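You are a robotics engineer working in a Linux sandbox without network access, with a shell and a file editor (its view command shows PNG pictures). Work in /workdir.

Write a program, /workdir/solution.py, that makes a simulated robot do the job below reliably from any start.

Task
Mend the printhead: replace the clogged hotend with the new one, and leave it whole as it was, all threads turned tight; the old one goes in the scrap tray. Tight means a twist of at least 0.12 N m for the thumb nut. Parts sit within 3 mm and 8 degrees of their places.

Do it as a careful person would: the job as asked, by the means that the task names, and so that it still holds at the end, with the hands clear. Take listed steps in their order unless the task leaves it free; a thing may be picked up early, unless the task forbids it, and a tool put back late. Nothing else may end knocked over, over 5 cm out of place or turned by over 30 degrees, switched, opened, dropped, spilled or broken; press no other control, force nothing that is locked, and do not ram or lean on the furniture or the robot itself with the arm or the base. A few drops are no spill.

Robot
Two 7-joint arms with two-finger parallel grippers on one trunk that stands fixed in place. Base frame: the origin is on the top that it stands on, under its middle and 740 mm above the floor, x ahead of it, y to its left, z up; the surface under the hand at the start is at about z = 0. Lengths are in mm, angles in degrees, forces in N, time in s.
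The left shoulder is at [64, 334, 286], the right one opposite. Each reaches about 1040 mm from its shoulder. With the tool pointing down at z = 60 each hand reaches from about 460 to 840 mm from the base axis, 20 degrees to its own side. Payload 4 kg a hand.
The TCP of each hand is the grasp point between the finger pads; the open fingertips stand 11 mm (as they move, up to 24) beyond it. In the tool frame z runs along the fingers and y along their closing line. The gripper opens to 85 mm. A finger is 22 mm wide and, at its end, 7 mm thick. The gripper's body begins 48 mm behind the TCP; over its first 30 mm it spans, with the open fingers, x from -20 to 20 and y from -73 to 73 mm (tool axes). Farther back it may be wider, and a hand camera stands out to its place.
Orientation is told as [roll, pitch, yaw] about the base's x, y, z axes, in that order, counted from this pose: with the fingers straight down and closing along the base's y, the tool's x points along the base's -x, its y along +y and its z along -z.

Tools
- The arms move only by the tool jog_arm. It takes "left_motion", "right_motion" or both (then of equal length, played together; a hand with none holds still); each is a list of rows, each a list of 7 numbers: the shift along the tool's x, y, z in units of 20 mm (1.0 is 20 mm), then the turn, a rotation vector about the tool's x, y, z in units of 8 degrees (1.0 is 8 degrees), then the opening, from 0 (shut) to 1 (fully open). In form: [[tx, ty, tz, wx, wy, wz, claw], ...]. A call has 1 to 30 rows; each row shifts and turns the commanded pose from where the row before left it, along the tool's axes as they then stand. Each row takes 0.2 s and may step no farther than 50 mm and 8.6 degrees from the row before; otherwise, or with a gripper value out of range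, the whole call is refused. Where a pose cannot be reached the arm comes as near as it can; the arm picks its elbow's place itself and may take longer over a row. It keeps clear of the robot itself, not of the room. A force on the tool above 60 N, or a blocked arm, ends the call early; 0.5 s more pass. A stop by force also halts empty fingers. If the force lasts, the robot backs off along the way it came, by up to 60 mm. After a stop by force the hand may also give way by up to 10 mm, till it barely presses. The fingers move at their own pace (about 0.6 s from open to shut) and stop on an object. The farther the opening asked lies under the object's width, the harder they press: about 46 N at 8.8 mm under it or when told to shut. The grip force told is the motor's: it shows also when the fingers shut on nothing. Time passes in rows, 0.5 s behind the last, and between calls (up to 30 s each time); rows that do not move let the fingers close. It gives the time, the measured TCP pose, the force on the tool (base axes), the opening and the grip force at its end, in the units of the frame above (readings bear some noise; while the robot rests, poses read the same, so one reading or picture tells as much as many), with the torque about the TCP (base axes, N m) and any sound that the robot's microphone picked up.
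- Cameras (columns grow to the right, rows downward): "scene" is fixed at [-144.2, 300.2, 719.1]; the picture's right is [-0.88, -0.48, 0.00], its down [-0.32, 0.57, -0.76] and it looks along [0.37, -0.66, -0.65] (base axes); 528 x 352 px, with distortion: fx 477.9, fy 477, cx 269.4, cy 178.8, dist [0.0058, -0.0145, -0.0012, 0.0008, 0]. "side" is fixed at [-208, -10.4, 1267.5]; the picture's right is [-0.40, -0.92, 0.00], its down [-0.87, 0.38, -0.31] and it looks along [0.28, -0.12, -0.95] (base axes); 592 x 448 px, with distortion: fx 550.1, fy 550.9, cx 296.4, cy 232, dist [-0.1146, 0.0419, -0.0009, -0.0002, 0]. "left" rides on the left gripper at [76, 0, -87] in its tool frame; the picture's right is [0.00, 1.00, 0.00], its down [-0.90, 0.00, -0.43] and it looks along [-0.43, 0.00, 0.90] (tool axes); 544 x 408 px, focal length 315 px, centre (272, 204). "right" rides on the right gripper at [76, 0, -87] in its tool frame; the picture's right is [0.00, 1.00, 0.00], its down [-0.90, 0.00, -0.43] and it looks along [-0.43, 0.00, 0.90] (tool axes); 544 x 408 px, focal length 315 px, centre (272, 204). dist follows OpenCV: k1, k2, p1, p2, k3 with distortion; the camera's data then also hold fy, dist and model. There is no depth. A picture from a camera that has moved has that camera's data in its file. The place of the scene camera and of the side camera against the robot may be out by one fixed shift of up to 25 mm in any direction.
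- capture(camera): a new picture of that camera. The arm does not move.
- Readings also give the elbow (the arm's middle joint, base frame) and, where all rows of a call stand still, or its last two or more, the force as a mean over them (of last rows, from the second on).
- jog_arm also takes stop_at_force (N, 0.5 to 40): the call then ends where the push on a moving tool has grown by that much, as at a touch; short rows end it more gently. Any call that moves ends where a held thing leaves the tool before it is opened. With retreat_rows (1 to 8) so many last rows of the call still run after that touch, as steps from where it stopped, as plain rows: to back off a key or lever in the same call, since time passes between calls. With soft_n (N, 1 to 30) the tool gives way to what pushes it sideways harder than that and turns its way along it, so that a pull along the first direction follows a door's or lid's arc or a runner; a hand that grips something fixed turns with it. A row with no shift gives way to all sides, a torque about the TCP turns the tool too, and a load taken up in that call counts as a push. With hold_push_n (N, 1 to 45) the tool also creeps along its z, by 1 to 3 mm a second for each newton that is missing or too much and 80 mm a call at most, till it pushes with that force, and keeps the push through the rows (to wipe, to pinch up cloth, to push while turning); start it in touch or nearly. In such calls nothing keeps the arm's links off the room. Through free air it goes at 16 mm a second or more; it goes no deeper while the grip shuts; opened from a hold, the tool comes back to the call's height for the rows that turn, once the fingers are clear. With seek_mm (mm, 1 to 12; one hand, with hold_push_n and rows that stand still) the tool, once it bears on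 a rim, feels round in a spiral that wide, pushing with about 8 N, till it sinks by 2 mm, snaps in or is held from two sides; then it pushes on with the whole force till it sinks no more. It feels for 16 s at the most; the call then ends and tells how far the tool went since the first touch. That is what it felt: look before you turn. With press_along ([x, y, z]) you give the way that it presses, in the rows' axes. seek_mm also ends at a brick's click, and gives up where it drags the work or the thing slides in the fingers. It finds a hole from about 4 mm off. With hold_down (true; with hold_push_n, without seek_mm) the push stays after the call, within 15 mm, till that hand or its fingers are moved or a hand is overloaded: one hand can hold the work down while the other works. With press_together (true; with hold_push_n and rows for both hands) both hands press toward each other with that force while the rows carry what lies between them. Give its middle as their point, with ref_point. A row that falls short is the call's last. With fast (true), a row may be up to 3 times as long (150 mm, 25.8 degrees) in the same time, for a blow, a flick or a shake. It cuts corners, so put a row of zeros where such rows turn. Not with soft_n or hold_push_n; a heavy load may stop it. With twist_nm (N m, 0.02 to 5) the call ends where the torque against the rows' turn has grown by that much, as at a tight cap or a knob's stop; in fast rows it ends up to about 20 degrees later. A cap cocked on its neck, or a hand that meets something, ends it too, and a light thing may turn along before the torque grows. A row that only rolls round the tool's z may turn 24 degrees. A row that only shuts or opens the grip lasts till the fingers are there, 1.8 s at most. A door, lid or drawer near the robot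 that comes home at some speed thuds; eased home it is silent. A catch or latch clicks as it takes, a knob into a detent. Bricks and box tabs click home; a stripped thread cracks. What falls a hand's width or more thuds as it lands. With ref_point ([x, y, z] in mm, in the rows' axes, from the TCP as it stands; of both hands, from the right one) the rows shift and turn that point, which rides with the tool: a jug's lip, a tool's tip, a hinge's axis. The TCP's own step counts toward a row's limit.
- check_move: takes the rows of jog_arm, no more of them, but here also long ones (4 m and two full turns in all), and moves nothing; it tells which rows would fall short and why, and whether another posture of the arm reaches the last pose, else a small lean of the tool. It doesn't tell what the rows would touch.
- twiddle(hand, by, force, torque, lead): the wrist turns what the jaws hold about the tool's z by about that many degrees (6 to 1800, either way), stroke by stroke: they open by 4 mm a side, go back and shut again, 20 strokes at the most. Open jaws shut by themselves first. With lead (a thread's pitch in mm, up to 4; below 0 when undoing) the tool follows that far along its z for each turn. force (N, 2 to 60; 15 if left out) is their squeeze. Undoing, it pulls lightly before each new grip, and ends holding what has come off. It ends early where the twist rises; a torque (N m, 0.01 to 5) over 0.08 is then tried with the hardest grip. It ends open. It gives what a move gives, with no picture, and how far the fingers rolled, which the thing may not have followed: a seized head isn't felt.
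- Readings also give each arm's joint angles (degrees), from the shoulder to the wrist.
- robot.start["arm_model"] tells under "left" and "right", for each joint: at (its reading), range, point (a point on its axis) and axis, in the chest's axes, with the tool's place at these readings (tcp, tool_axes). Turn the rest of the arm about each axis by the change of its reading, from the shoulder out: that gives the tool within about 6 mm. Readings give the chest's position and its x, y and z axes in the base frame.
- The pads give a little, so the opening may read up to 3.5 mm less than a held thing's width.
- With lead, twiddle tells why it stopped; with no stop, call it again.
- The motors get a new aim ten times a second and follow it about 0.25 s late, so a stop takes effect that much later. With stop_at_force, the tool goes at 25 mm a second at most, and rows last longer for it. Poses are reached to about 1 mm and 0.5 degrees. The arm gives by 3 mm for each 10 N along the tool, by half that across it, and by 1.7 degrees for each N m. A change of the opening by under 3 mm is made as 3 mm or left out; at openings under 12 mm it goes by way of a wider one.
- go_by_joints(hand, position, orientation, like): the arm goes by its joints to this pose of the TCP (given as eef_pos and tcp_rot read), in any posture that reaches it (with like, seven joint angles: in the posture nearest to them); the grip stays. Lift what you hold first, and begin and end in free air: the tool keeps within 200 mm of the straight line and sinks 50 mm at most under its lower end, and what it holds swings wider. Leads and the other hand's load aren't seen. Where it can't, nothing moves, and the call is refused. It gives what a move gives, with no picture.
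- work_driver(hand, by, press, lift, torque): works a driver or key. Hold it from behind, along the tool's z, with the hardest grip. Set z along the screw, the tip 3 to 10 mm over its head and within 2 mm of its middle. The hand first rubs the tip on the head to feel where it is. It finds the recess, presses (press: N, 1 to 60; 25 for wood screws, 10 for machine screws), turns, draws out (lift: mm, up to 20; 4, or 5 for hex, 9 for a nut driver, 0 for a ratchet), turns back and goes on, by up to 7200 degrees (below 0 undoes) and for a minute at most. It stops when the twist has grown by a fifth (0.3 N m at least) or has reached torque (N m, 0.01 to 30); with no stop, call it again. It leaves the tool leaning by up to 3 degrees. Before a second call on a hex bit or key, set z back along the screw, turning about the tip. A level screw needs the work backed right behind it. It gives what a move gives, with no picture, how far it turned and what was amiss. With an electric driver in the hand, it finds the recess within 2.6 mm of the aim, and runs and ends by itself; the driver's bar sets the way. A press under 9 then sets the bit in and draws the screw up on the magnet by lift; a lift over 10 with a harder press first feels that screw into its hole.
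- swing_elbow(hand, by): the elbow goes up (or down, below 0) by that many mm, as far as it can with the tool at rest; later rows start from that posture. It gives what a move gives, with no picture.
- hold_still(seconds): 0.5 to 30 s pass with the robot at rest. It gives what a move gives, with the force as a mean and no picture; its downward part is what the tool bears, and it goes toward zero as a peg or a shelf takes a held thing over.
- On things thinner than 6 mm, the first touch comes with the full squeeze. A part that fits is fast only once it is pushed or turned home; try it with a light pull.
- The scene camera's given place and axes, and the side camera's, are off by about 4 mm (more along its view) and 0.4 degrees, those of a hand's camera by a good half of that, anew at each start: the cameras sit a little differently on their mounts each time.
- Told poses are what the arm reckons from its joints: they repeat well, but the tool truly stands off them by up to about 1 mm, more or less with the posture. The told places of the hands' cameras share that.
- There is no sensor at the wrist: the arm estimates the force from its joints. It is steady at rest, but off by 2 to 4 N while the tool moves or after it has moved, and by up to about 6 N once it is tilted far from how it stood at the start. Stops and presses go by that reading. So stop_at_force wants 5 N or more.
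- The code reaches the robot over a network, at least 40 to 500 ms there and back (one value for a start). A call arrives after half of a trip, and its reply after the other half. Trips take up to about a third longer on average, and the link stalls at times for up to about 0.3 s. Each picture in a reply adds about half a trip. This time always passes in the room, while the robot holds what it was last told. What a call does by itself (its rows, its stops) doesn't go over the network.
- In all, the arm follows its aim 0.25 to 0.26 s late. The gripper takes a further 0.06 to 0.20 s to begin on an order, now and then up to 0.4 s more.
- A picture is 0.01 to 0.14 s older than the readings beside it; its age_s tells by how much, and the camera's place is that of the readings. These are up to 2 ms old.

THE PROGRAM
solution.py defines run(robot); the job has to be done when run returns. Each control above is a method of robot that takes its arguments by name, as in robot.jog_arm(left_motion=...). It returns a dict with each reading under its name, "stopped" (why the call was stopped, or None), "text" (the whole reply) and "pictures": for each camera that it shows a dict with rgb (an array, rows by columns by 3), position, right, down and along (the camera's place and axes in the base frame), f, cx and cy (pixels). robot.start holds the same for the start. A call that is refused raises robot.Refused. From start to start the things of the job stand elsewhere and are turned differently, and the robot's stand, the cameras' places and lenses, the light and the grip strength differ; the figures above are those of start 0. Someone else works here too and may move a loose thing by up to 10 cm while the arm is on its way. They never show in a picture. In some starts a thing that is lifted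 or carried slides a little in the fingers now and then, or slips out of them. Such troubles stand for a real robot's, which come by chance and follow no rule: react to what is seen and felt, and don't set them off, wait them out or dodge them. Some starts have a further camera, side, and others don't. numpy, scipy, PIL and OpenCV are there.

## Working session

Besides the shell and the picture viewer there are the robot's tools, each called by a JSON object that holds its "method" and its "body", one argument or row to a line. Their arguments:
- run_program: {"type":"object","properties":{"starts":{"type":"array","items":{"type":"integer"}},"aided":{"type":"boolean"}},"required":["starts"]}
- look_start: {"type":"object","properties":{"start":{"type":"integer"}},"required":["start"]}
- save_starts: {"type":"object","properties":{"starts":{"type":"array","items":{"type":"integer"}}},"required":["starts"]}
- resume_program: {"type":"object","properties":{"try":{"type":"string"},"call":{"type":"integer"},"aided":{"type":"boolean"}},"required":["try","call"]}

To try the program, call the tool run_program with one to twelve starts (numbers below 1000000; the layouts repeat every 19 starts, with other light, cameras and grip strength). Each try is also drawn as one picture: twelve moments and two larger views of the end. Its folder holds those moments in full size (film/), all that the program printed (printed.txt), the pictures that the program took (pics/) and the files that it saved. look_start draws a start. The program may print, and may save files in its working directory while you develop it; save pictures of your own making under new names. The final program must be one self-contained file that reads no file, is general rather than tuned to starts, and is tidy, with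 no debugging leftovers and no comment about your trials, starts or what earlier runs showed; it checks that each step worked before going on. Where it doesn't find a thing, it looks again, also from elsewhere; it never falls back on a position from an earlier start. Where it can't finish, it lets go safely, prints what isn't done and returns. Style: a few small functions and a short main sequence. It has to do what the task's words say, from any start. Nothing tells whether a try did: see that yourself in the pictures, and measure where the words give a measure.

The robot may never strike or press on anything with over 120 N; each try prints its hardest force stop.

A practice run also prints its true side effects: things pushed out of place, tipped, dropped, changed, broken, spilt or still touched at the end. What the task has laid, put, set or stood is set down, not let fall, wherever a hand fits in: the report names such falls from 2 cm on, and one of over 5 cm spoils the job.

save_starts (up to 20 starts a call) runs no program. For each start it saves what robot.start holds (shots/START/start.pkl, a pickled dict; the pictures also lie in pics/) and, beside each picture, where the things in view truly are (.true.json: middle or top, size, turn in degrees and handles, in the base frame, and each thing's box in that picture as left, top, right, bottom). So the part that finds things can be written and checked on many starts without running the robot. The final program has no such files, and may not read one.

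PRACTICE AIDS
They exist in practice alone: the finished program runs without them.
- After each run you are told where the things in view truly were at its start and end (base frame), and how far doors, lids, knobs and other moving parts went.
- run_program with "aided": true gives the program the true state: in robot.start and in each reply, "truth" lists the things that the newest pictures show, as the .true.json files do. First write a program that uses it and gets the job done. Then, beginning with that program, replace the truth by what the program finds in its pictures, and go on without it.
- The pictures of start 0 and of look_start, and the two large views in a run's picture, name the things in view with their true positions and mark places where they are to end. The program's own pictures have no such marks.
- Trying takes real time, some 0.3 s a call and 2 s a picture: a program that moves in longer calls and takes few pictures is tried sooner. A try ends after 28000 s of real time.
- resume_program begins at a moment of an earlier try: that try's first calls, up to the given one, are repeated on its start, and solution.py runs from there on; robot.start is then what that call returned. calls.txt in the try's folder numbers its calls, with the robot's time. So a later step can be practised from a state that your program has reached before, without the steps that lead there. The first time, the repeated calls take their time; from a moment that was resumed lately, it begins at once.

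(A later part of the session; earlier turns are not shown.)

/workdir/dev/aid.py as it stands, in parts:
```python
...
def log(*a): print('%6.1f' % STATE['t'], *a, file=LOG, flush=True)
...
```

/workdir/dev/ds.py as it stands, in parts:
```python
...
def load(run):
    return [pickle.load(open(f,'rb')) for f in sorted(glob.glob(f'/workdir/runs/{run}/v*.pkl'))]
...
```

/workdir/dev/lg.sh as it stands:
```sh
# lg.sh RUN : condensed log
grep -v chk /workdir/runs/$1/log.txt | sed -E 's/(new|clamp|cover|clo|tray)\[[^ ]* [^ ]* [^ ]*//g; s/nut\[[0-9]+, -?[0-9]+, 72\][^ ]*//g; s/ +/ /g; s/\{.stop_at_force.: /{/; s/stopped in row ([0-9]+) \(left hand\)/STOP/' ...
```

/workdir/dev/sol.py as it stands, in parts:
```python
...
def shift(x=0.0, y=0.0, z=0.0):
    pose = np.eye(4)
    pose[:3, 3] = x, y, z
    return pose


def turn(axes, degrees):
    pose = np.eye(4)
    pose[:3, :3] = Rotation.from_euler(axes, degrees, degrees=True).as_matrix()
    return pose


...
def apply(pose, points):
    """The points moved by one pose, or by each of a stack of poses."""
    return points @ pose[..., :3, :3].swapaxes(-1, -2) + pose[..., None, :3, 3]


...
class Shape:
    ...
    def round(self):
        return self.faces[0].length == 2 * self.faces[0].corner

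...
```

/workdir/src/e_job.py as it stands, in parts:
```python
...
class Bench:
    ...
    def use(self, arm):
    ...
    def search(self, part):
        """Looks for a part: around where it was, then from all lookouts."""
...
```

View /workdir/runs/018_start58/film.png

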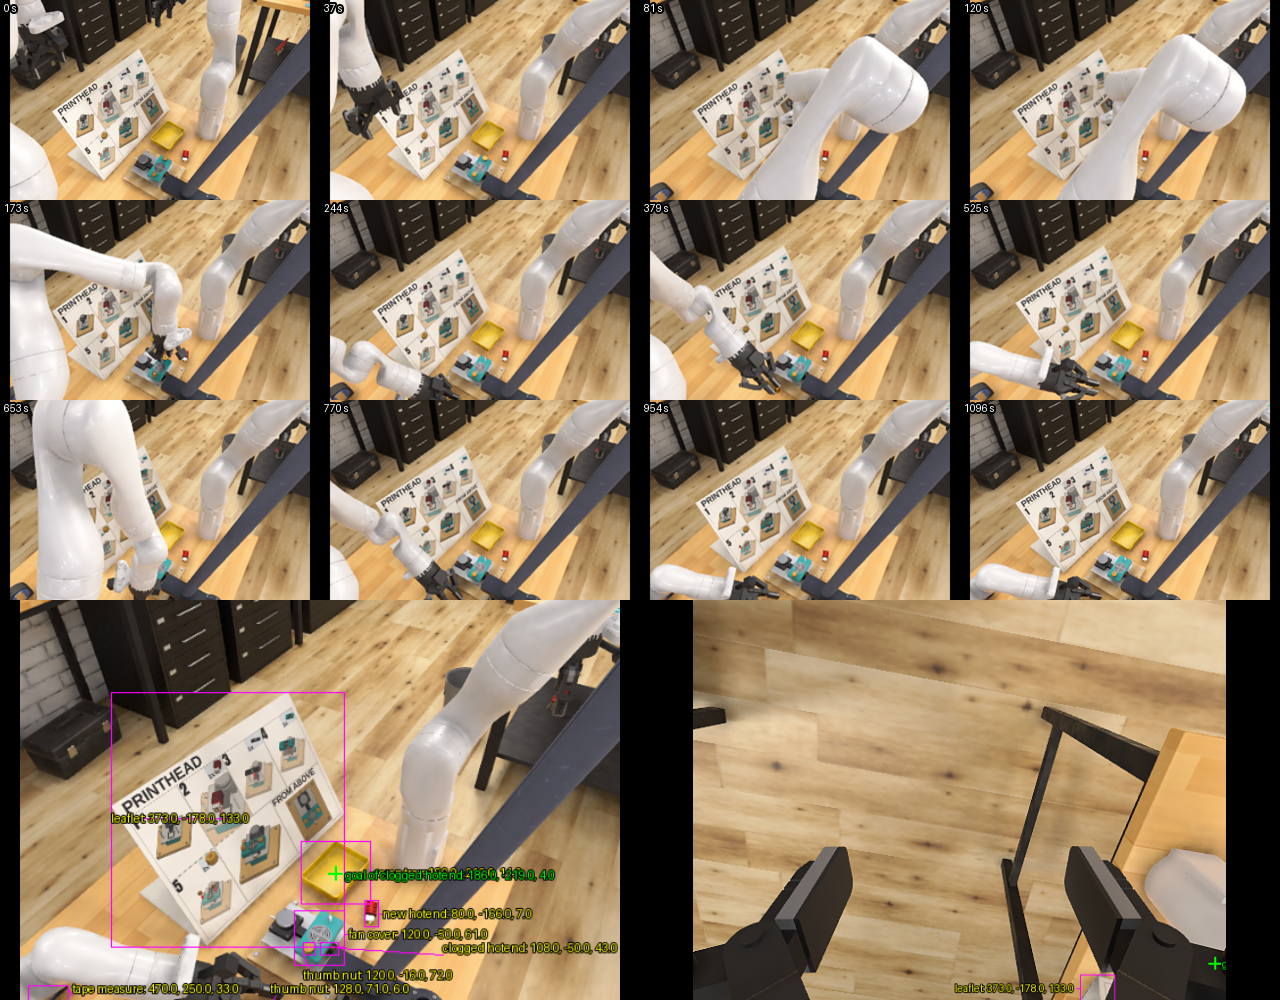

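```bash
cd /workdir; grep -l "rig chart" -r shots start0 2>/dev/null | head -3; cat > dev/g2.py <<'E'
import re,glob,pickle,numpy as np,sys,json
from scipy.spatial.transform import Rotation as R
st=pickle.load(open(glob.glob('/workdir/shots/*/start.pkl')[0],'rb'))
m=st['arm_model']['left']; 
def elbow(q):
    p=np.array(m['point'][3],float)
    for j in (2,1,0):
        a=np.array(m['axis'][j]); o=np.array(m['point'][j]); p=o+R.from_rotvec(a*(q[j]-m['at'][j]),degrees=True).apply(p-o)
    return p+[0,0,286]
for f in sorted(glob.glob('/workdir/runs/%s*/log.txt'%sys.argv[1])):
    Q=[(float(l.split()[0]),eval(re.search(r' q (\[.*?\])',l).group(1)),'blocked' in l) for l in open(f) if ' jog l' in l]
    E=np.array([elbow(q) for _,q,_ in Q]); i=E[:,2].argmin()
    b=[e.round().tolist() for e,x in zip(E,Q) if x[2]]
    print(f.split('/')[-2],'lowest',E[i].round(),'t',Q[i][0],Q[i][1],'pct',np.percentile(E[:,2],[1,10]).round(),b[:1],b[-1:])
E
python dev/g2.py 016; python dev/g2.py 017; python dev/g2.py 018
```

```text
016_start58 lowest [379.  96. 429.] t 208.4 [38, 71, -89, 107, 71, 83, 57] pct [466. 532.] [] []
016_start59 lowest [258. -26. 393.] t 444.0 [62, 76, -55, 39, 54, 80, 49] pct [415. 489.] [] []
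016_start60 lowest [379. 104. 443.] t 210.7 [37, 69, -83, 96, 70, 81, 71] pct [469. 489.] [] []
016_start62 lowest [309.  16. 415.] t 445.3 [53, 73, -66, 66, 65, 76, 85] pct [456. 489.] [] []
016_start63 lowest [333.  40. 422.] t 486.2 [48, 72, -67, 71, 65, 76, 91] pct [459. 489.] [] []
016_start64 lowest [154. -54. 429.] t 658.6 [77, 70, 9, 38, -20, 52, -148] pct [446. 453.] [] []
016_start68 lowest [377.  97. 436.] t 207.3 [38, 70, -89, 107, 71, 83, 57] pct [446. 532.] [] []
016_start69 lowest [200. -58. 370.] t 748.9 [71, 79, -32, 32, 14, 39, 31] pct [370. 458.] [[241.0, 29.0, 518.0]] [[241.0, 29.0, 518.0]]
016_start71 lowest [221. -32. 427.] t 1637.0 [67, 71, -43, 32, 33, 86, -74] pct [434. 453.] [] []
016_start74 lowest [172. -40. 452.] t 1533.7 [74, 67, -12, 33, 4, 84, -65] pct [453. 459.] [] []
016_start80 lowest [308. -11. 277.] t 977.8 [56, 92, -118, 65, 105, 114, 90] pct [405. 446.] [] []
016_start91 lowest [379.  96. 429.] t 188.1 [38, 71, -89, 107, 71, 84, 58] pct [442. 530.] [] []
017_start58 lowest [-317.  222.  440.] t 251.2 [165, 68, 41, 139, 30, 14, -151] pct [443. 526.] [] []
017_start69 lowest [432. 181. 414.] t 415.0 [23, 73, -61, 85, 29, 62, -82] pct [423. 457.] [] []
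017_start71 lowest [106. -53. 454.] t 73.5 [84, 66, 28, 35, -32, 86, -52] pct [454. 463.] [] []
017_start91 lowest [-18. -68. 398.] t 210.2 [102, 75, -33, 65, 61, 102, -162] pct [398. 429.] [] []
018_start58 lowest [430. 507. 190.] t 599.4 [-24, 104, -83, 126, 60, 59, 58] pct [205. 219.] [[437.0, 494.0, 198.0]] [[423.0, 526.0, 205.0]]
018_start69 lowest [448. 233. 155.] t 864.7 [16, 109, -103, 103, -54, -66, -27] pct [183. 300.] [[475.0, 283.0, 234.0]] [[472.0, 283.0, 212.0]]
018_start71 lowest [470. 239. 263.] t 528.0 [14, 94, -84, 103, -56, -47, -40] pct [328. 396.] [] []
018_start91 lowest [445. 164. 322.] t 1343.3 [25, 86, -97, 136, 77, 88, 48] pct [380. 466.] [[440.0, 159.0, 344.0]] [[443.0, 165.0, 344.0]]
```

```bash
cd /workdir; ls shots | head -30 | tr '\n' ' '; python - <<'E'
import json,glob,collections
c=collections.Counter()
for f in glob.glob('/workdir/shots/*/**/*.true.json',recursive=True):
    d=json.load(open(f)); d=d if isinstance(d,list) else d.get('things',d)
    for t in d: c[t['name']]+=1
print(c)
E
```

```text
0 1 10 11 12 13 14 15 16 17 18 2 3 4 5 6 7 8 9 Counter({'thumb nut': 152, 'new hotend': 76, 'fan cover': 76, 'scrap': 76, 'leaflet': 76, 'clogged hotend': 72, 'tape measure': 60, 'scrap tray': 52, 'parts rest': 28, 'hotend clamp': 20})
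```

View /workdir/start0/pics/000_side.png

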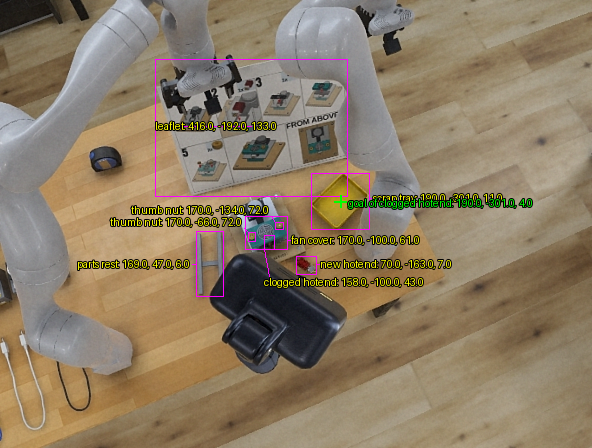

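```bash
cd /workdir; sh dev/lg.sh 016_start80 | awk '$1>935 && $1<1030' | sed -E 's/ F \[.*\] T [-0-9.]+//' | cut -c1-130; echo; sh dev/lg.sh 018_start69 | awk '$1>752 && $1<780' | sed -E 's/ F \[.*\] T [-0-9.]+//' | cut -c1-130
```

```text
 936.5 jog l 3 {'hold_push_n': 8, 'seek_mm': 3} [170.8, -294.7, 81.8] [0.2, 20.1, 90.3] g 46.1 40.6 q [52, 55, -48, 86, 56, 41, -2
 937.8 jog l 1 [170.8, -294.8, 81.7] [0.2, 20.1, 90.3] g 57.6 0.0 q [52, 55, -48, 86, 56, 41, -29] 
 939.0 jog l 2 [170.7, -294.5, 124.8] [0.2, 20.1, 90.3] g 57.6 0.1 q [51, 52, -51, 84, 52, 45, -25] 
 940.1 jog l 1 [170.0, -294.5, 125.0] [0.2, 20.1, 90.3] g 57.6 0.1 q [51, 52, -51, 84, 52, 45, -25] 
 940.1 pic 26 nut[319, -276, 6]/0/0 nut[323, -218, 6]/-29/0 
 940.1 confirm fan cover (171.0 -299.2 55.0 y90.2 t0) moved 1.5 like 0.95 err [-0.8 -0. 0. ] 0.2
 940.1 > bring left thumb nut seat_places {'fitted': True}
 940.1 > pick left thumb nut (0.0 0.0 26.1 y90.0 t0) (0.0 0.0 26.1 y90.0 t0) 
 945.7 jog l 12 [318.2, -276.2, 125.7] [-0.2, 0.3, 0.5] g 27.5 0.1 q [49, 69, -65, 45, 57, 87, 89] 
 946.8 jog l 1 [318.1, -275.8, 125.3] [-0.1, 0.2, 0.6] g 27.5 0.0 q [49, 69, -65, 45, 57, 87, 89] 
 946.8 pic 27 nut[319, -276, 6]/0/0 nut[323, -218, 6]/-29/0 
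 946.8 confirm left thumb nut (319.2 -276.8 0.0 y90.5 t0) moved 0.7 like 1.00 err [ 0.2 -0.8 0. ] 0.0
 948.4 jog l 1 [318.9, -276.6, 125.2] [-0.1, 0.2, 0.6] g 27.5 0.1 q [49, 69, -65, 45, 57, 87, 89] 
 952.9 jog l 18 {8} [318.9, -276.7, 39.0] [-0.1, 0.2, 0.7] g 27.5 0.1 q [48, 75, -62, 50, 60, 79, 86] 
 954.9 jog l 6 {7} [318.9, -277.2, 26.6] [-0.1, 0.2, 0.7] g 27.5 0.0 q [48, 76, -62, 50, 61, 78, 86] 
 956.4 jog l 1 [319.0, -277.1, 26.6] [-0.1, 0.2, 0.7] g 18.0 41.0 q [48, 76, -62, 50, 61, 78, 86] 
 961.2 jog l 20 {9} [318.7, -276.2, 124.9] [-0.2, 0.2, 0.6] g 18.0 40.5 q [49, 69, -64, 45, 57, 87, 89] 
 962.3 jog l 1 {8} [318.8, -276.2, 124.7] [-0.1, 0.2, 0.6] g 18.0 40.8 q [49, 69, -64, 45, 57, 87, 89] 
 962.3 > put seat_places 
 965.1 jog l 5 [172.3, -266.8, 124.5] [-0.2, 0.1, -28.9] g 18.0 40.9 q [54, 66, -69, 62, 59, 83, 97] 
 966.2 jog l 1 [172.9, -266.9, 124.4] [-0.2, 0.1, -28.8] g 18.0 40.9 q [54, 66, -69, 62, 59, 83, 97] 
 966.2 > set_down (170.8 -266.5 98.4 y150.5 t0) 
 967.8 jog l 4 {8} [173.1, -267.0, 106.5] [-0.2, 0.0, -28.8] g 18.0 40.8 q [54, 67, -68, 64, 59, 81, 97] 
 969.5 jog l 6 {7} [172.9, -266.8, 106.5] [-0.1, 0.1, -28.8] g 18.0 40.8 q [54, 67, -68, 63, 59, 81, 97] STOP: the force on the to
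 977.8 jog l 3 {'hold_push_n': 8, 'seek_mm': 3} [169.2, -265.9, 98.7] [-0.2, -0.5, -29.0] g 18.0 40.8 q [56, 92, -118, 65, 105, 11
 979.0 jog l 1 [169.3, -265.8, 98.6] [-0.3, -0.4, -28.9] g 27.5 0.0 q [56, 92, -118, 65, 105, 114, 90] 
 980.1 jog l 1 [169.5, -266.5, 121.8] [-0.3, -0.4, -28.9] g 27.5 0.0 q [56, 88, -116, 64, 101, 113, 90] 
 981.2 jog l 1 [169.2, -266.5, 122.4] [-0.3, -0.4, -28.9] g 27.5 0.1 q [56, 88, -116, 64, 101, 113, 90] 
 982.2 jog l 1 [169.2, -266.6, 122.6] [-0.3, -0.4, -28.9] g 27.5 0.0 q [56, 88, -116, 63, 101, 113, 90] 
 982.2 pic 28 nut[170, -266, 77]/-31/0 nut[323, -218, 6]/-29/0 
 982.2 confirm left thumb nut (170.1 -266.3 71.8 y60.5 t0) moved 0.9 like 0.98 err [ 0.3 -0.2 -0.2] 0.0
 982.2 > bring right thumb nut seat_places {'fitted': True}
 982.2 > pick right thumb nut (0.0 0.0 26.1 y0.0 t0) (0.0 0.0 26.1 y0.0 t0) 
 992.0 jog l 30 [189.9, -80.2, 121.7] [0.1, 0.0, 172.4] g 27.5 0.0 q [30, 55, -75, 103, 57, 70, -116] 
 994.2 jog l 6 [323.5, -217.8, 121.6] [0.2, -0.5, -179.6] g 27.5 0.0 q [39, 66, -69, 62, 59, 83, -96] 
 995.2 jog l 1 [324.8, -218.4, 125.2] [0.0, 0.0, -179.6] g 27.5 0.0 q [39, 66, -69, 62, 59, 84, -96] 
 996.3 jog l 1 [324.8, -218.2, 124.8] [0.0, 0.0, -179.6] g 27.5 0.1 q [39, 66, -69, 62, 59, 84, -96] 
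 996.3 pic 29 nut[170, -266, 77]/-31/0 nut[323, -218, 6]/-29/0 
 996.3 confirm right thumb nut (322.6 -217.7 0.0 y0.5 t0) moved 1.4 like 1.00 err [-0.5 0. 0. ] 0.0
 997.9 jog l 1 [323.1, -218.0, 124.8] [0.0, 0.0, -179.6] g 27.5 0.2 q [39, 66, -69, 62, 59, 84, -96] 
1002.4 jog l 18 {8} [323.3, -217.7, 38.7] [-0.1, -0.1, -179.6] g 27.5 0.1 q [39, 72, -65, 66, 62, 75, -99] 
1004.4 jog l 6 {7} [323.9, -217.8, 26.4] [-0.1, 0.0, -179.6] g 27.5 0.0 q [39, 73, -64, 67, 63, 74, -99] 
1005.7 jog l 1 [323.6, -217.8, 26.4] [-0.3, 0.3, -179.6] g 18.0 40.9 q [39, 73, -65, 67, 64, 75, -100] 
1010.5 jog l 20 {9} [323.2, -217.8, 124.6] [-0.3, 0.4, -179.6] g 18.0 41.1 q [40, 65, -68, 62, 58, 83, -96] 
1011.6 jog l 1 {8} [323.1, -217.7, 124.3] [-0.3, 0.4, -179.6] g 18.0 40.7 q [40, 65, -68, 62, 58, 83, -96] 
1011.6 > put seat_places 
1015.1 jog l 6 [174.9, -335.2, 123.9] [-0.1, 0.3, -179.5] g 18.0 40.5 q [65, 71, -65, 38, 59, 90, -100] 
1016.9 jog l 1 [171.3, -334.5, 124.6] [0.1, -0.1, -179.5] g 18.0 41.1 q [65, 71, -65, 39, 59, 89, -101] 
1016.9 > set_down (172.9 -334.6 98.2 y0.5 t0) 
1018.5 jog l 4 {8} [171.9, -334.6, 105.9] [0.2, -0.2, -179.5] g 18.0 40.8 q [64, 72, -64, 41, 59, 87, -102] 
1020.2 jog l 6 {7} [171.6, -334.4, 105.6] [0.1, -0.2, -179.5] g 18.0 40.5 q [64, 72, -64, 41, 59, 87, -101] STOP: the force on the
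1022.9 jog l 3 {'hold_push_n': 8, 'seek_mm': 3} [170.8, -334.5, 98.2] [-0.3, -0.1, -179.5] g 18.0 41.3 q [64, 73, -65, 41, 60, 88,
1024.2 jog l 1 [170.9, -334.5, 98.2] [-0.3, -0.1, -179.5] g 27.5 0.0 q [64, 73, -65, 41, 60, 88, -102] 
1025.2 jog l 1 [170.9, -334.6, 125.2] [-0.3, -0.1, -179.5] g 27.5 0.1 q [65, 71, -65, 38, 59, 90, -100] 
1026.3 jog l 1 [170.9, -334.7, 124.7] [-0.3, -0.1, -179.5] g 27.5 0.1 q [65, 71, -65, 38, 59, 90, -100] 
1026.3 pic 30 nut[170, -266, 77]/-31/0 nut[170, -334, 77]/-27/0 
1026.3 confirm right thumb nut (169.4 -333.7 71.8 y0.5 t0) moved 2.4 like 0.92 err [-0.7 0. -0.2] 0.0
1026.3 > screw_down left thumb nut {'tighten': False}
1026.3 > run_down left thumb nut 
1026.3 > reach_for left thumb nut 

 756.2 jog l 19 {8} [320.5, -276.3, 33.2] [-0.1, 0.0, 149.7] g 17.0 38.1 q [46, 82, -80, 50, -102, -87, 114] 
 758.4 jog l 6 {7} [320.6, -276.2, 26.0] [-0.2, 0.0, 149.7] g 17.0 38.2 q [46, 82, -79, 50, -102, -87, 114] STOP: the force on the
 759.4 jog l 1 [320.6, -276.2, 25.9] [-0.2, 0.0, 149.7] g 28.5 0.0 q [46, 82, -79, 50, -102, -87, 114] 
 760.8 jog l 3 [320.4, -276.5, 125.6] [-0.1, 0.1, 149.7] g 28.5 0.1 q [48, 74, -81, 45, -106, -95, 117] 
 762.0 jog l 1 [320.4, -276.4, 124.6] [-0.2, 0.0, 149.7] g 28.5 0.0 q [48, 74, -81, 45, -106, -95, 117] 
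 762.0 pic 32 nut[322, -277, 6]/44/0 
 762.0 confirm right thumb nut (321.0 -277.3 0.0 y-90.0 t0) moved 1.6 like 1.00 err [-0.9 0.5 0. ] 0.0
 762.0 > pick right thumb nut (-12.7 0.0 22.8 y0.0 t62) (14.2 0.0 27.3 y0.0 t45) 
 765.7 jog l 13 [320.6, -263.7, 125.1] [-0.2, 62.2, 89.8] g 28.5 0.0 q [8, 96, -91, 112, -43, -42, 132] 
 766.6 jog l 1 [320.8, -263.6, 124.6] [-0.1, 62.2, 90.0] g 28.5 0.1 q [8, 96, -91, 112, -43, -42, 132] 
 767.4 jog l 1 [320.8, -263.7, 124.7] [-0.1, 62.2, 89.9] g 28.5 0.1 q [8, 96, -91, 112, -43, -42, 132] 
 767.4 pic 33 nut[322, -277, 6]/44/0 
 767.4 confirm right thumb nut (321.6 -276.5 0.0 y-90.0 t0) moved 1.0 like 1.00 err [0. 0.7 0. ] 0.0
 768.6 jog l 1 [320.8, -263.6, 124.7] [-0.1, 62.2, 89.9] g 28.5 0.2 q [8, 96, -91, 112, -43, -42, 132] 
 773.1 jog l 19 {8} [320.6, -265.5, 71.6] [-2.5, 62.2, 87.4] g 28.5 0.0 q [8, 98, -83, 110, -33, -37, 126] STOP: the arm was block
 775.4 jog l 8 {8} [324.4, -265.4, 42.0] [-3.2, 62.0, 86.9] g 28.5 0.1 q [7, 102, -81, 109, -29, -36, 126] 
 777.3 jog l 2 {8} [323.3, -265.4, 40.7] [-2.5, 62.0, 87.6] g 28.5 0.1 q [8, 101, -79, 109, -28, -35, 124] STOP: the arm was block
 777.3 < pick !! the fingers met something beside the right thumb nut | nut[322, -277, 6]/44/0 
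 777.3 < turn_over !! the fingers met something beside the right thumb nut | nut[322, -277, 6]/44/0 
 777.3 > recover right thumb nut 
 777.3 > back_off 
 778.7 jog l 3 [322.4, -264.7, 123.6] [-2.1, 61.8, 87.9] g 28.5 0.0 q [8, 90, -84, 111, -39, -36, 123] 
 778.7 > search right thumb nut 
```

```bash
cd /workdir; cat > dev/g3.py <<'E'
import re,glob,pickle,numpy as np,sys
sys.path.insert(0,'/workdir/dev'); import sol as S
from scipy.spatial.transform import Rotation as R
import matplotlib; matplotlib.use('Agg'); import matplotlib.pyplot as plt
st=pickle.load(open(glob.glob('/workdir/shots/*/start.pkl')[0],'rb')); m=st['arm_model']['left']
print(m['range'])
def elbow(q):
    p=np.array(m['point'][3],float)
    for j in (2,1,0):
        a=np.array(m['axis'][j]); o=np.array(m['point'][j]); p=o+R.from_rotvec(a*(q[j]-m['at'][j]),degrees=True).apply(p-o)
    return p+[0,0,286]
rows=[]
for f in sorted(glob.glob('/workdir/runs/01[4-8]*/log.txt')):
    Q=[]
    for l in open(f):
        g=re.search(r' jog l \d+ (\{.*\})? ?(\[.*?\]) (\[.*?\]) g .* q (\[.*?\])',l)
        if g and 'hold_push' not in l: Q.append((eval(g[2]),eval(g[3]),eval(g[4])))
    q6=np.array([q[2][5] for q in Q]); print(f.split('/')[-2][2:],q6.min(),end='; ')
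    for p,r,q in Q[::2]:
        T=S.shift(*p)@S.turn('xyz',r)@S.turn('y',180); rows.append((T,q,elbow(q),int(f.split('/')[-2][:3])))
pickle.dump(rows,open('/workdir/v/poses.pkl','wb'))
E
python dev/g3.py 2>&1 | tail -5
```

```text
Traceback (most recent call last):
  File "/workdir/dev/g3.py", line 4, in <module>
    import matplotlib; matplotlib.use('Agg'); import matplotlib.pyplot as plt
    ^^^^^^^^^^^^^^^^^
ModuleNotFoundError: No module named 'matplotlib'
```

```bash
cd /workdir; sed -i '/matplotlib/d' dev/g3.py; python dev/g3.py; cat > dev/g4.py <<'E'
import pickle,numpy as np,sys
sys.path.insert(0,'/workdir/dev'); import sol as S
rows=pickle.load(open('/workdir/v/poses.pkl','rb'))
sh=np.array([64,334,286.])
out=[]
for T,q,e,run in rows:
    w=T[:3,3]-S.WRIST*T[:3,2]; d=w-sh; L=S.norm(d); u=d/L
    up=np.array([0,0,1])-u[2]*u; up/=S.norm(up); side=np.cross(up,u)
    a=(421**2-314**2+L*L)/(2*L); h=np.sqrt(max(421**2-a*a,0))
    fore=(w-(sh+a*u+h*up))/314; z=T[:3,2]
    n=np.cross(side,fore)   # downward of the forearm
    bend=np.degrees(np.arctan2(z@n,z@fore)); lat=np.degrees(np.arcsin(z@side))
    sw=np.degrees(np.arctan2((e-sh)@side,(e-sh)@up))
    out.append((L,bend,lat,sw,q[4],q[5],q[6],e[2],run))
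o=np.array(out); np.set_printoptions(precision=0,suppress=True,linewidth=200)
ok=o[o[:,5]>0]
print('rows: bend(elbow up), cols: lateral lean ; entries: n/min elbow z/min q6/swivel range')
for b in range(-40,120,15):
    print('%4d'%b,end=' ')
    for l in (-60,-35,-12,12,35):
        s=ok[(ok[:,1]>=b)&(ok[:,1]<b+15)&(ok[:,2]>=l)&(ok[:,2]<l+(24 if l==-12 else 25 if l in(-60,35) else 23))]
        print('%22s'%('%d/%d/%d/%d..%d'%(len(s),s[:,7].min(),s[:,5].min(),s[:,3].min(),s[:,3].max()) if len(s) else '-'),end='')
    print()
s=ok[(ok[:,8]<17)&(abs(ok[:,2])<10)]
for a in range(-180,180,30):
    t=s[(s[:,6]>=a)&(s[:,6]<a+30)]
    if len(t): print('q7',a,len(t),np.percentile(t[:,3],[2,50,98]))
E
python dev/g4.py
```

```text
[[-175.0, 175.0], [-126.0, 126.0], [-175.0, 175.0], [2.0, 145.0], [-175.0, 175.0], [-117.0, 117.0], [-175.0, 175.0]]
4_start39 11; 4_start41 16; 4_start42 -5; 4_start43 16; 4_start44 18; 4_start45 -7; 4_start46 25; 4_start47 20; 4_start50 -10; 4_start51 19; 4_start53 27; 4_start55 -12; 5_start57 24; 5_start61 -9; 5_start72 10; 6_start58 12; 6_start59 19; 6_start60 19; 6_start62 20; 6_start63 20; 6_start64 3; 6_start68 12; 6_start69 -10; 6_start71 -12; 6_start74 -13; 6_start80 -7; 6_start91 22; 7_start58 11; 7_start69 39; 7_start71 31; 7_start91 39; 8_start58 9; 8_start69 -111; 8_start71 -106; 8_start91 10; rows: bend(elbow up), cols: lateral lean ; entries: n/min elbow z/min q6/swivel range
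 -40                      -                     -                     -                     -                     -
 -25                      -                     -                     -                     -                     -
 -10                      -        9/576/1/14..31         3/586/2/5..29         2/631/25/7..8                     -
   5                      -       20/585/6/12..34      230/321/9/-2..92        2/682/31/7..11     5/439/14/-37..-32
  20       22/197/22/30..95       19/414/21/6..62    875/343/20/-43..93      5/558/31/-17..16     4/460/16/-36..-26
  35       62/204/38/23..97      26/363/35/17..44   3319/372/35/-40..98      9/549/40/-20..18      8/478/38/-19..18
  50       21/226/47/76..98       33/342/48/1..65  2434/276/50/-75..114      11/425/55/23..30     51/438/54/-16..26
  65                      -       21/291/68/8..73   524/306/64/-96..110                     -      29/516/84/12..19
  80                      -       18/441/81/8..51   1247/388/79/-82..62                     -      5/398/102/33..35
  95                      -                     -      28/583/95/-2..12                     -      1/467/110/33..33
 110                      -                     -                     -                     -                     -
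q7 -180 25 [-6.  6. 14.]
q7 -150 948 [-36.  -2.  29.]
q7 -120 666 [-43.  -8.  41.]
q7 -90 1693 [-28.  12.  35.]
q7 -60 446 [-42.  -3.  37.]
q7 -30 1655 [-38. -31.  45.]
q7 0 638 [-32.  29.  50.]
q7 30 146 [-21.  23.  77.]
q7 60 1108 [-15.  54.  65.]
q7 90 35 [ 26.  57. 112.]
q7 120 27 [-6.  6. 13.]
```

```bash
cd /workdir && ls && ls src dev && wc -l src/* && cat src/a_geometry.py src/b_things.py
```

```text
dev
pics
runs
shots
solution.py
src
start0
v
dev:
aid.py
base.py
cases.py
ds.py
e1.py
e2.py
e3.py
e4.py
e5.py
e6.py
e7.py
e8.py
e9.py
ed.py
f1.py
f2.py
f3.py
f4.py
f5.py
f6.py
f7.py
f8.py
fake.py
fliptest.py
g1.py
g2.py
g3.py
g4.py
lay.py
lg.sh
mk.sh
mont.py
ortho.py
p.sh
p1.py
p2.py
p3.py
q.sh
sol.py
t1.py
t2.py
t3.py
t4.py
t5.py
t6.py
t7.py
t8.py
truthsee.py

src:
a_geometry.py
b_things.py
c_vision.py
d_arm.py
e_job.py
   80 src/a_geometry.py
  127 src/b_things.py
  262 src/c_vision.py
  154 src/d_arm.py
  527 src/e_job.py
 1150 total
"""Replaces the printhead's clogged hotend.

Lengths are in mm and angles in degrees. A pose is a 4 x 4 matrix in the base frame. A part's frame lies at the middle
of its underside, x along its length; the fingers close along its y. The printhead's frame lies on the table under the
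middle of the fan cover, x towards the extruder.
"""
import itertools
from contextlib import suppress
from dataclasses import dataclass, field
from functools import cached_property, partial

import cv2
import numpy as np
from numpy.linalg import inv, norm
from scipy.optimize import minimize
from scipy.spatial.transform import Rotation


class Mishap(Exception):
    """A step went wrong in a way that another try may put right."""


class Stuck(Exception):
    """The job cannot be finished."""


# ---------------------------------------------------------------- poses

def shift(x=0.0, y=0.0, z=0.0):
    pose = np.eye(4)
    pose[:3, 3] = x, y, z
    return pose


def turn(axes, degrees):
    pose = np.eye(4)
    pose[:3, :3] = Rotation.from_euler(axes, degrees, degrees=True).as_matrix()
    return pose


def flat(x, y, z, yaw):
    return shift(x, y, z) @ turn("z", yaw)


def apply(pose, points):
    """The points moved by one pose, or by each of a stack of poses."""
    return points @ pose[..., :3, :3].swapaxes(-1, -2) + pose[..., None, :3, 3]


def rotvec(pose):
    return Rotation.from_matrix(pose[:3, :3]).as_rotvec(degrees=True)


def apart(a, b):
    """Distance and angle between two poses."""
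    return norm(a[:3, 3] - b[:3, 3]), norm(rotvec(inv(a) @ b))


def nearest(poses, pose):
    """The index of the pose that is turned most like this one."""
    return int(np.argmin([apart(pose, other)[1] for other in poses]))


def heading(pose):
    return np.degrees(np.arctan2(pose[1, 0], pose[0, 0]))


def wrap(degrees):
    return (degrees + 180) % 360 - 180


def spaced(line):
    """Points a millimetre apart along a line."""
    along = np.r_[0, np.cumsum(norm(np.diff(line, axis=0), axis=1))]
    return np.transpose([np.interp(np.arange(0, along[-1] - 0.5), along, axis) for axis in line.T])


DOWN = turn("x", 180)  # fingers down, the camera on the +x side


# ---------------------------------------------------------------- the things

@dataclass(frozen=True)
class Face:
    """A level rectangle with rounded corners on a part; a circle where the corners meet."""
    length: float
    width: float
    z: float
    corner: float
    colour: str = ""
    x: float = 0.0
    inner: float = 0.0     # its colour begins this far from its middle

    def rim(self, grown=0.0, z=None):
        """Points a millimetre apart along its edge, or along a line that much farther out."""
        angles = np.radians(np.repeat([0, 90, 180, 270], 16) + np.tile(np.linspace(0.1, 89.9, 16), 4))[np.r_[:64, 0]]
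        outward = np.c_[np.cos(angles), np.sin(angles)]
        loop = np.sign(outward) * (np.array([self.length, self.width]) / 2 - self.corner) + (self.corner + grown) * outward
        return spaced(np.c_[loop + (self.x, 0), np.full(65, self.z if z is None else z)])

    def spots(self):
        """Points spread over the face, well inside its rim."""
        half = np.array([self.length, self.width]) / 2
        points = np.array(list(itertools.product(np.linspace(-1, 1, 9), np.linspace(-1, 1, 7)))) * (half - 1.5)
        beyond = norm(np.maximum(abs(points) - half + self.corner, 0), axis=1) - max(self.corner - 1.4, 0)
        points = points[(beyond <= 0) & (norm(points, axis=1) >= self.inner)]
        return np.c_[points + (self.x, 0), np.full(len(points), self.z)]


@dataclass(frozen=True)
class Shape:
    faces: tuple           # the top of its body first
    holes: tuple = ()
    opening: float = 0.0   # of the fingers on their way past it
    margin: float = 0.0    # the fingertips stay this far above its underside
    slack: float = 0.0     # if the hand comes down to within this of its seat, it has gone in

    @property
    def size(self):
        return self.faces[0].length, self.faces[0].width, self.faces[0].z

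    @property
    def round(self):
        return self.faces[0].length == 2 * self.faces[0].corner

    @property
    def symmetric(self):
        return len(self.faces) == 1


NUT = Shape((Face(18, 18, 11, 9, "yellow", inner=4),), (Face(5.5, 5.5, 11, 2.75),), opening=28, margin=2, slack=5.5)
COVER = Shape((Face(88, 46, 12, 3, "teal", inner=21),), (Face(38, 38, 12, 19),), opening=58, margin=2, slack=12)
CLAMP = Shape((Face(84, 30, 5, 3, "black", inner=13),), (Face(16, 16, 5, 0.5),), opening=42, margin=1, slack=12)
NEW_HOTEND, OLD_HOTEND = (
    Shape((Face(26, 22, 14, 0.5, sink), Face(11.5, 16, 13, 0.5, block, x=-23)), opening=29, margin=5.5, slack=1.5)
    for sink, block in (("red", "silver"), ("finned", "burnt")))
TRAY = Shape((Face(120, 90, 22, 8, "yellow"),))

STUD_Y = 34         # the studs stand this far to either side of the printhead's middle
HOTEND_SEAT, CLAMP_SEAT, COVER_SEAT, NUT_SEAT = 36, 50, 55, 67   # heights above the table
NUT_TRAVEL = 4.8    # a nut that is off its thread rests this far above its seat
PITCH = 0.8         # of the thread
TIGHT = 0.12        # N m
TRAY_FLOOR = 4
LEAFLET_SLOPE, LEAFLET_TOP = np.radians(63), 265
HEAD_BOXES = (      # x, y and z ranges: board, plate, feed block, extruder
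    ((-65, 104), (-75, 75), (0, 10)), ((-25, 88), (-44, 44), (0, 36)),
    ((21, 48), (-8, 8), (0, 50)), ((48, 92), (-21, 21), (0, 80)))


@dataclass(eq=False)
class Part:
    name: str
    shape: Shape
    seat: np.ndarray = None    # its place in the printhead's frame
    pose: np.ndarray = None    # where it was last seen
    turned: float = 0.0        # how far a nut has been turned down its thread
    tried: list = field(default_factory=list)   # grasps that have failed


def solid(pose, x, y, z, radius=0.0):
    """An obstacle: a box of these ranges in the pose's frame, swollen by the radius."""
    low, high = np.array([x, y, z], float).T
    return inv(pose @ shift(*(low + high) / 2)), (high - low) / 2, radius


def part_solid(part, top=None):
    length, width, height = part.shape.size
    return solid(part.pose, (-length / 2, length / 2), (-width / 2, width / 2), (0, top or height))


def distance_to(obstacle, points):
    frame, half, radius = obstacle
    beyond = np.abs(points @ frame[:3, :3].T + frame[:3, 3]) - half
    return norm(np.maximum(beyond, 0), axis=-1) + np.minimum(beyond.max(-1), 0) - radius


# ---------------------------------------------------------------- the hand's build

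FULL_OPEN = 85.0
WRIST = 309.5                 # from the wrist joint to the TCP
SHOULDER_Z = 286
WRIST_RANGE = (250, 725)      # the wrist's distance from the shoulder
MAST = np.array([-25.0, 0.0])


def fingertip(gap):
    """How far the fingertips stand beyond the TCP."""
    return np.interp(gap, (0, 18, 30, 46, 60, 85), (23.9, 24.1, 23.6, 21.7, 19.0, 11.1))


def hand_balls(gap):
    """Balls that fill the hand and the wrist: rows of x, y, z and radius in the tool frame."""
    half, tip = gap / 2, fingertip(gap)
    finger = [(7, half + 3.5, tip - 4, 3.5), (-7, half + 3.5, tip - 4, 3.5), (0, half + 7, tip - 25, 9),
              (0, half + 20, tip - 55, 17), (0, 42 + gap / 8, -65, 20)]
    body = [(0, 0, -90, 40), (80, 0, -100, 24)] + [(0, 0, -z, 46) for z in (140, 195, 250, WRIST)]
    return np.array(finger + [(x, -y, z, r) for x, y, z, r in finger] + body)


def grasp(shape, yaw, pitch=0, roll=0):
    """The tool's pose in the part's frame. Pitch leans it about the closing line, roll across that."""
    dip = 10 * abs(np.sin(np.radians(pitch))) + (shape.opening / 2 + 3) * abs(np.sin(np.radians(roll)))
    lean = turn("ZYX", (yaw, pitch, roll))
    return shift(z=shape.margin + 4 + dip) @ lean @ shift(z=fingertip(shape.size[1]) - 4) @ DOWN
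```

```bash
cd /workdir && cat src/d_arm.py
```

```text
# ---------------------------------------------------------------- one arm

TRAVEL_Z = 125   # the TCP's least height on the way: what hangs from it clears the printhead


def above(pose, z=TRAVEL_Z):
    return shift(z=max(0.0, z - pose[2, 3])) @ pose


class Arm:
    """Moves one arm. Ways run in polar coordinates about its base, so that they never wind up the last joint."""

    def __init__(self, robot, side, hub, rest, lookouts):
        self.robot, self.side = robot, side
        self.base, self.other_base = (
            np.add(robot.start["arm_model"][name]["point"][0], robot.start["chest position"])[:2]
            for name in (side, "left" if side == "right" else "right"))
        self.hub = self.polar(shift(*hub, 0) @ DOWN)[:2]   # free air in which to turn the hand
        self.rest = flat(*rest) @ DOWN
        self.lookouts = [flat(*place) @ DOWN for place in lookouts]
        self.camera_error, self.leaflet = np.zeros(3), None
        self.read(robot.start)
        self.aim, self.opening = self.tcp, FULL_OPEN

    def read(self, reply):
        side = self.side
        self.tcp = shift(*reply[f"{side}_eef_pos"]) @ turn("xyz", reply[f"{side}_tcp_rot"]) @ turn("y", 180)
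        self.gap, self.twist = reply[f"{side}_finger_gap"], reply[f"{side}_ft_torque"][2]
        self.stopped = reply["stopped"]

    def polar(self, pose):
        """Radius, bearing, height, two leans and the spin, which is 0 with the camera facing away from the base."""
        x, y = pose[:2, 3] - self.base
        bearing = np.degrees(np.arctan2(y, x))
        angles = Rotation.from_matrix((turn("z", -bearing) @ pose @ DOWN)[:3, :3]).as_euler("XYZ", degrees=True)
        return np.array([np.hypot(x, y), bearing, pose[2, 3], *angles])

    def from_polar(self, q):
        return flat(*self.base, q[2], q[1]) @ shift(q[0]) @ turn("XYZ", q[3:]) @ DOWN

    def steps(self, way, stride=35, swing=8.3):
        """Poses from the present aim along the way, at most a stride and a swing apart."""
        poses, a = [], self.polar(self.aim)
        for b in map(self.polar, way):
            if abs(wrap(b[5] - a[5])) < 45:
                b[5] = a[5] + wrap(b[5] - a[5])
            probes = [self.from_polar(q) for q in np.linspace(a, b, 9)]
            need = 8 * max(max(np.divide(apart(*pair), (stride, swing))) for pair in zip(probes, probes[1:]))
            poses += [self.from_polar(q) for q in np.linspace(a, b, int(np.ceil(need - 1e-3)) + 1)[1:]]
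            a = b
        return poses or [self.aim]

    def rows(self, poses, opening):
        moves = [inv(a) @ b for a, b in zip([self.aim] + poses, poses)]
        rows = [np.r_[move[:3, 3] / 20, rotvec(move) / 8, opening / FULL_OPEN].round(5).tolist() for move in moves]
        return {f"{self.side}_motion": rows}

    def can_follow(self, way, opening):
        poses = self.steps(way)
        poses = poses[::len(poses) // -30][::-1]   # thinned out to 30 at most, with the last one kept
        try:
            return "every row is in reach" in self.robot.check_move(**self.rows(poses, opening))["text"]
        except self.robot.Refused:
            return False

    def play(self, poses, **options):
        """Runs through the poses; tells whether that went to the end."""
        for first in range(0, len(poses), 30):
            chunk = poses[first:first + 30]
            self.read(self.robot.jog_arm(**self.rows(chunk, self.opening), **options))
            if self.stopped or np.any(np.greater(apart(self.tcp, chunk[-1]), (7, 4))):
                self.aim = self.tcp
                return False
            self.aim = chunk[-1]
        return True

    def move(self, goal):
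        """A short move through free air."""
        if not self.play(self.steps([goal])):
            raise Mishap(f"the {self.side} arm did not arrive ({self.stopped or 'it fell short'})")

    def route(self, goal, opening):
        """A way up, across and down to the goal that keeps clear of the robot and the leaflet, or None."""
        start, end = above(self.aim), above(goal)
        high = max(start[2, 3], end[2, 3])
        by_hub = [self.from_polar(np.r_[self.hub, self.polar(pose)[2:]]) for pose in (start, end)]
        inward, outward = (self.from_polar(np.r_[self.hub[0], self.polar(pose)[1:]]) for pose in (start, end))
        ways = ([above(start, high), above(end, high), end], [start, *by_hub, end],
                [start, inward, *by_hub, outward, end])
        for way in ways:
            passing = np.array([above(pose) for pose in self.steps(way)])
            rise = self.leaflet.rise(passing, opening, margin=30).max() if self.leaflet else 0
            way = [shift(z=rise) @ pose for pose in way] + [end]
            if self.can_follow(way + [goal], opening):
                return way
        return None

    def approach(self, goal, opening=None):
        """Goes to the goal or, if that lies low, to the travel height over it. The fingers widen only there."""
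        opening = self.opening if opening is None else opening
        self.opening = min(self.opening, opening)
        for _ in range(3):
            way = self.route(goal, opening)
            if way is None:
                break
            if self.play(self.steps(way)):
                return self.set_fingers(opening)
            if self.stopped:
                raise Mishap(f"the {self.side} arm was stopped ({self.stopped})")
        raise Mishap(f"the {self.side} arm finds no way")

    def get_clear(self):
        """Rises to the travel height, and gives way to the other arm until it is free to go on from there."""
        for _ in range(4):
            if self.play(self.steps([above(self.aim)])) and self.route(self.rest, self.opening):
                return
            away = self.aim[:2, 3] - self.other_base
            self.feel_to(shift(*15 * away / norm(away)) @ self.aim)

    def feel_to(self, goal, force=7):
        """Moves gently towards the goal until the tool is there or meets something; tells how much is left."""
        near = shift(z=np.clip(self.aim[2, 3] - goal[2, 3], 0, 12)) @ goal
        if self.play(self.steps([near], 5, 2), stop_at_force=force + 1):
            self.play(self.steps([goal], 2, 2), stop_at_force=force)
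        return apart(self.tcp, goal)[0]

    def come_down(self, goal):
        """Feels its way to a grasp; tells whether it got there."""
        for _ in range(3):
            if self.feel_to(goal) < 1.6:
                return True
            self.aim = self.tcp
        return apart(self.tcp, goal)[0] < 2.5

    def trim(self):
        """After a move through free air: takes out what presses have left between the aim and the tool."""
        if apart(self.tcp, self.aim)[0] > 1.4:
            aim, self.aim = self.aim, self.tcp
            self.play(self.steps([aim]))

    def set_fingers(self, opening):
        self.opening = opening
        self.play([self.aim])

    def by_joints(self, pose, joints):
        angles = Rotation.from_matrix((pose @ turn("y", 180))[:3, :3]).as_euler("xyz", degrees=True)
        self.read(self.robot.go_by_joints(hand=self.side, position=pose[:3, 3].tolist(),
                                          orientation=angles.tolist(), like=list(joints)))
        self.aim = self.tcp

    def look(self):
        self.trim()
        self.play([self.aim])
        return View(self.robot.capture(camera=self.side)["pictures"][self.side], self.gap, self.camera_error)
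```

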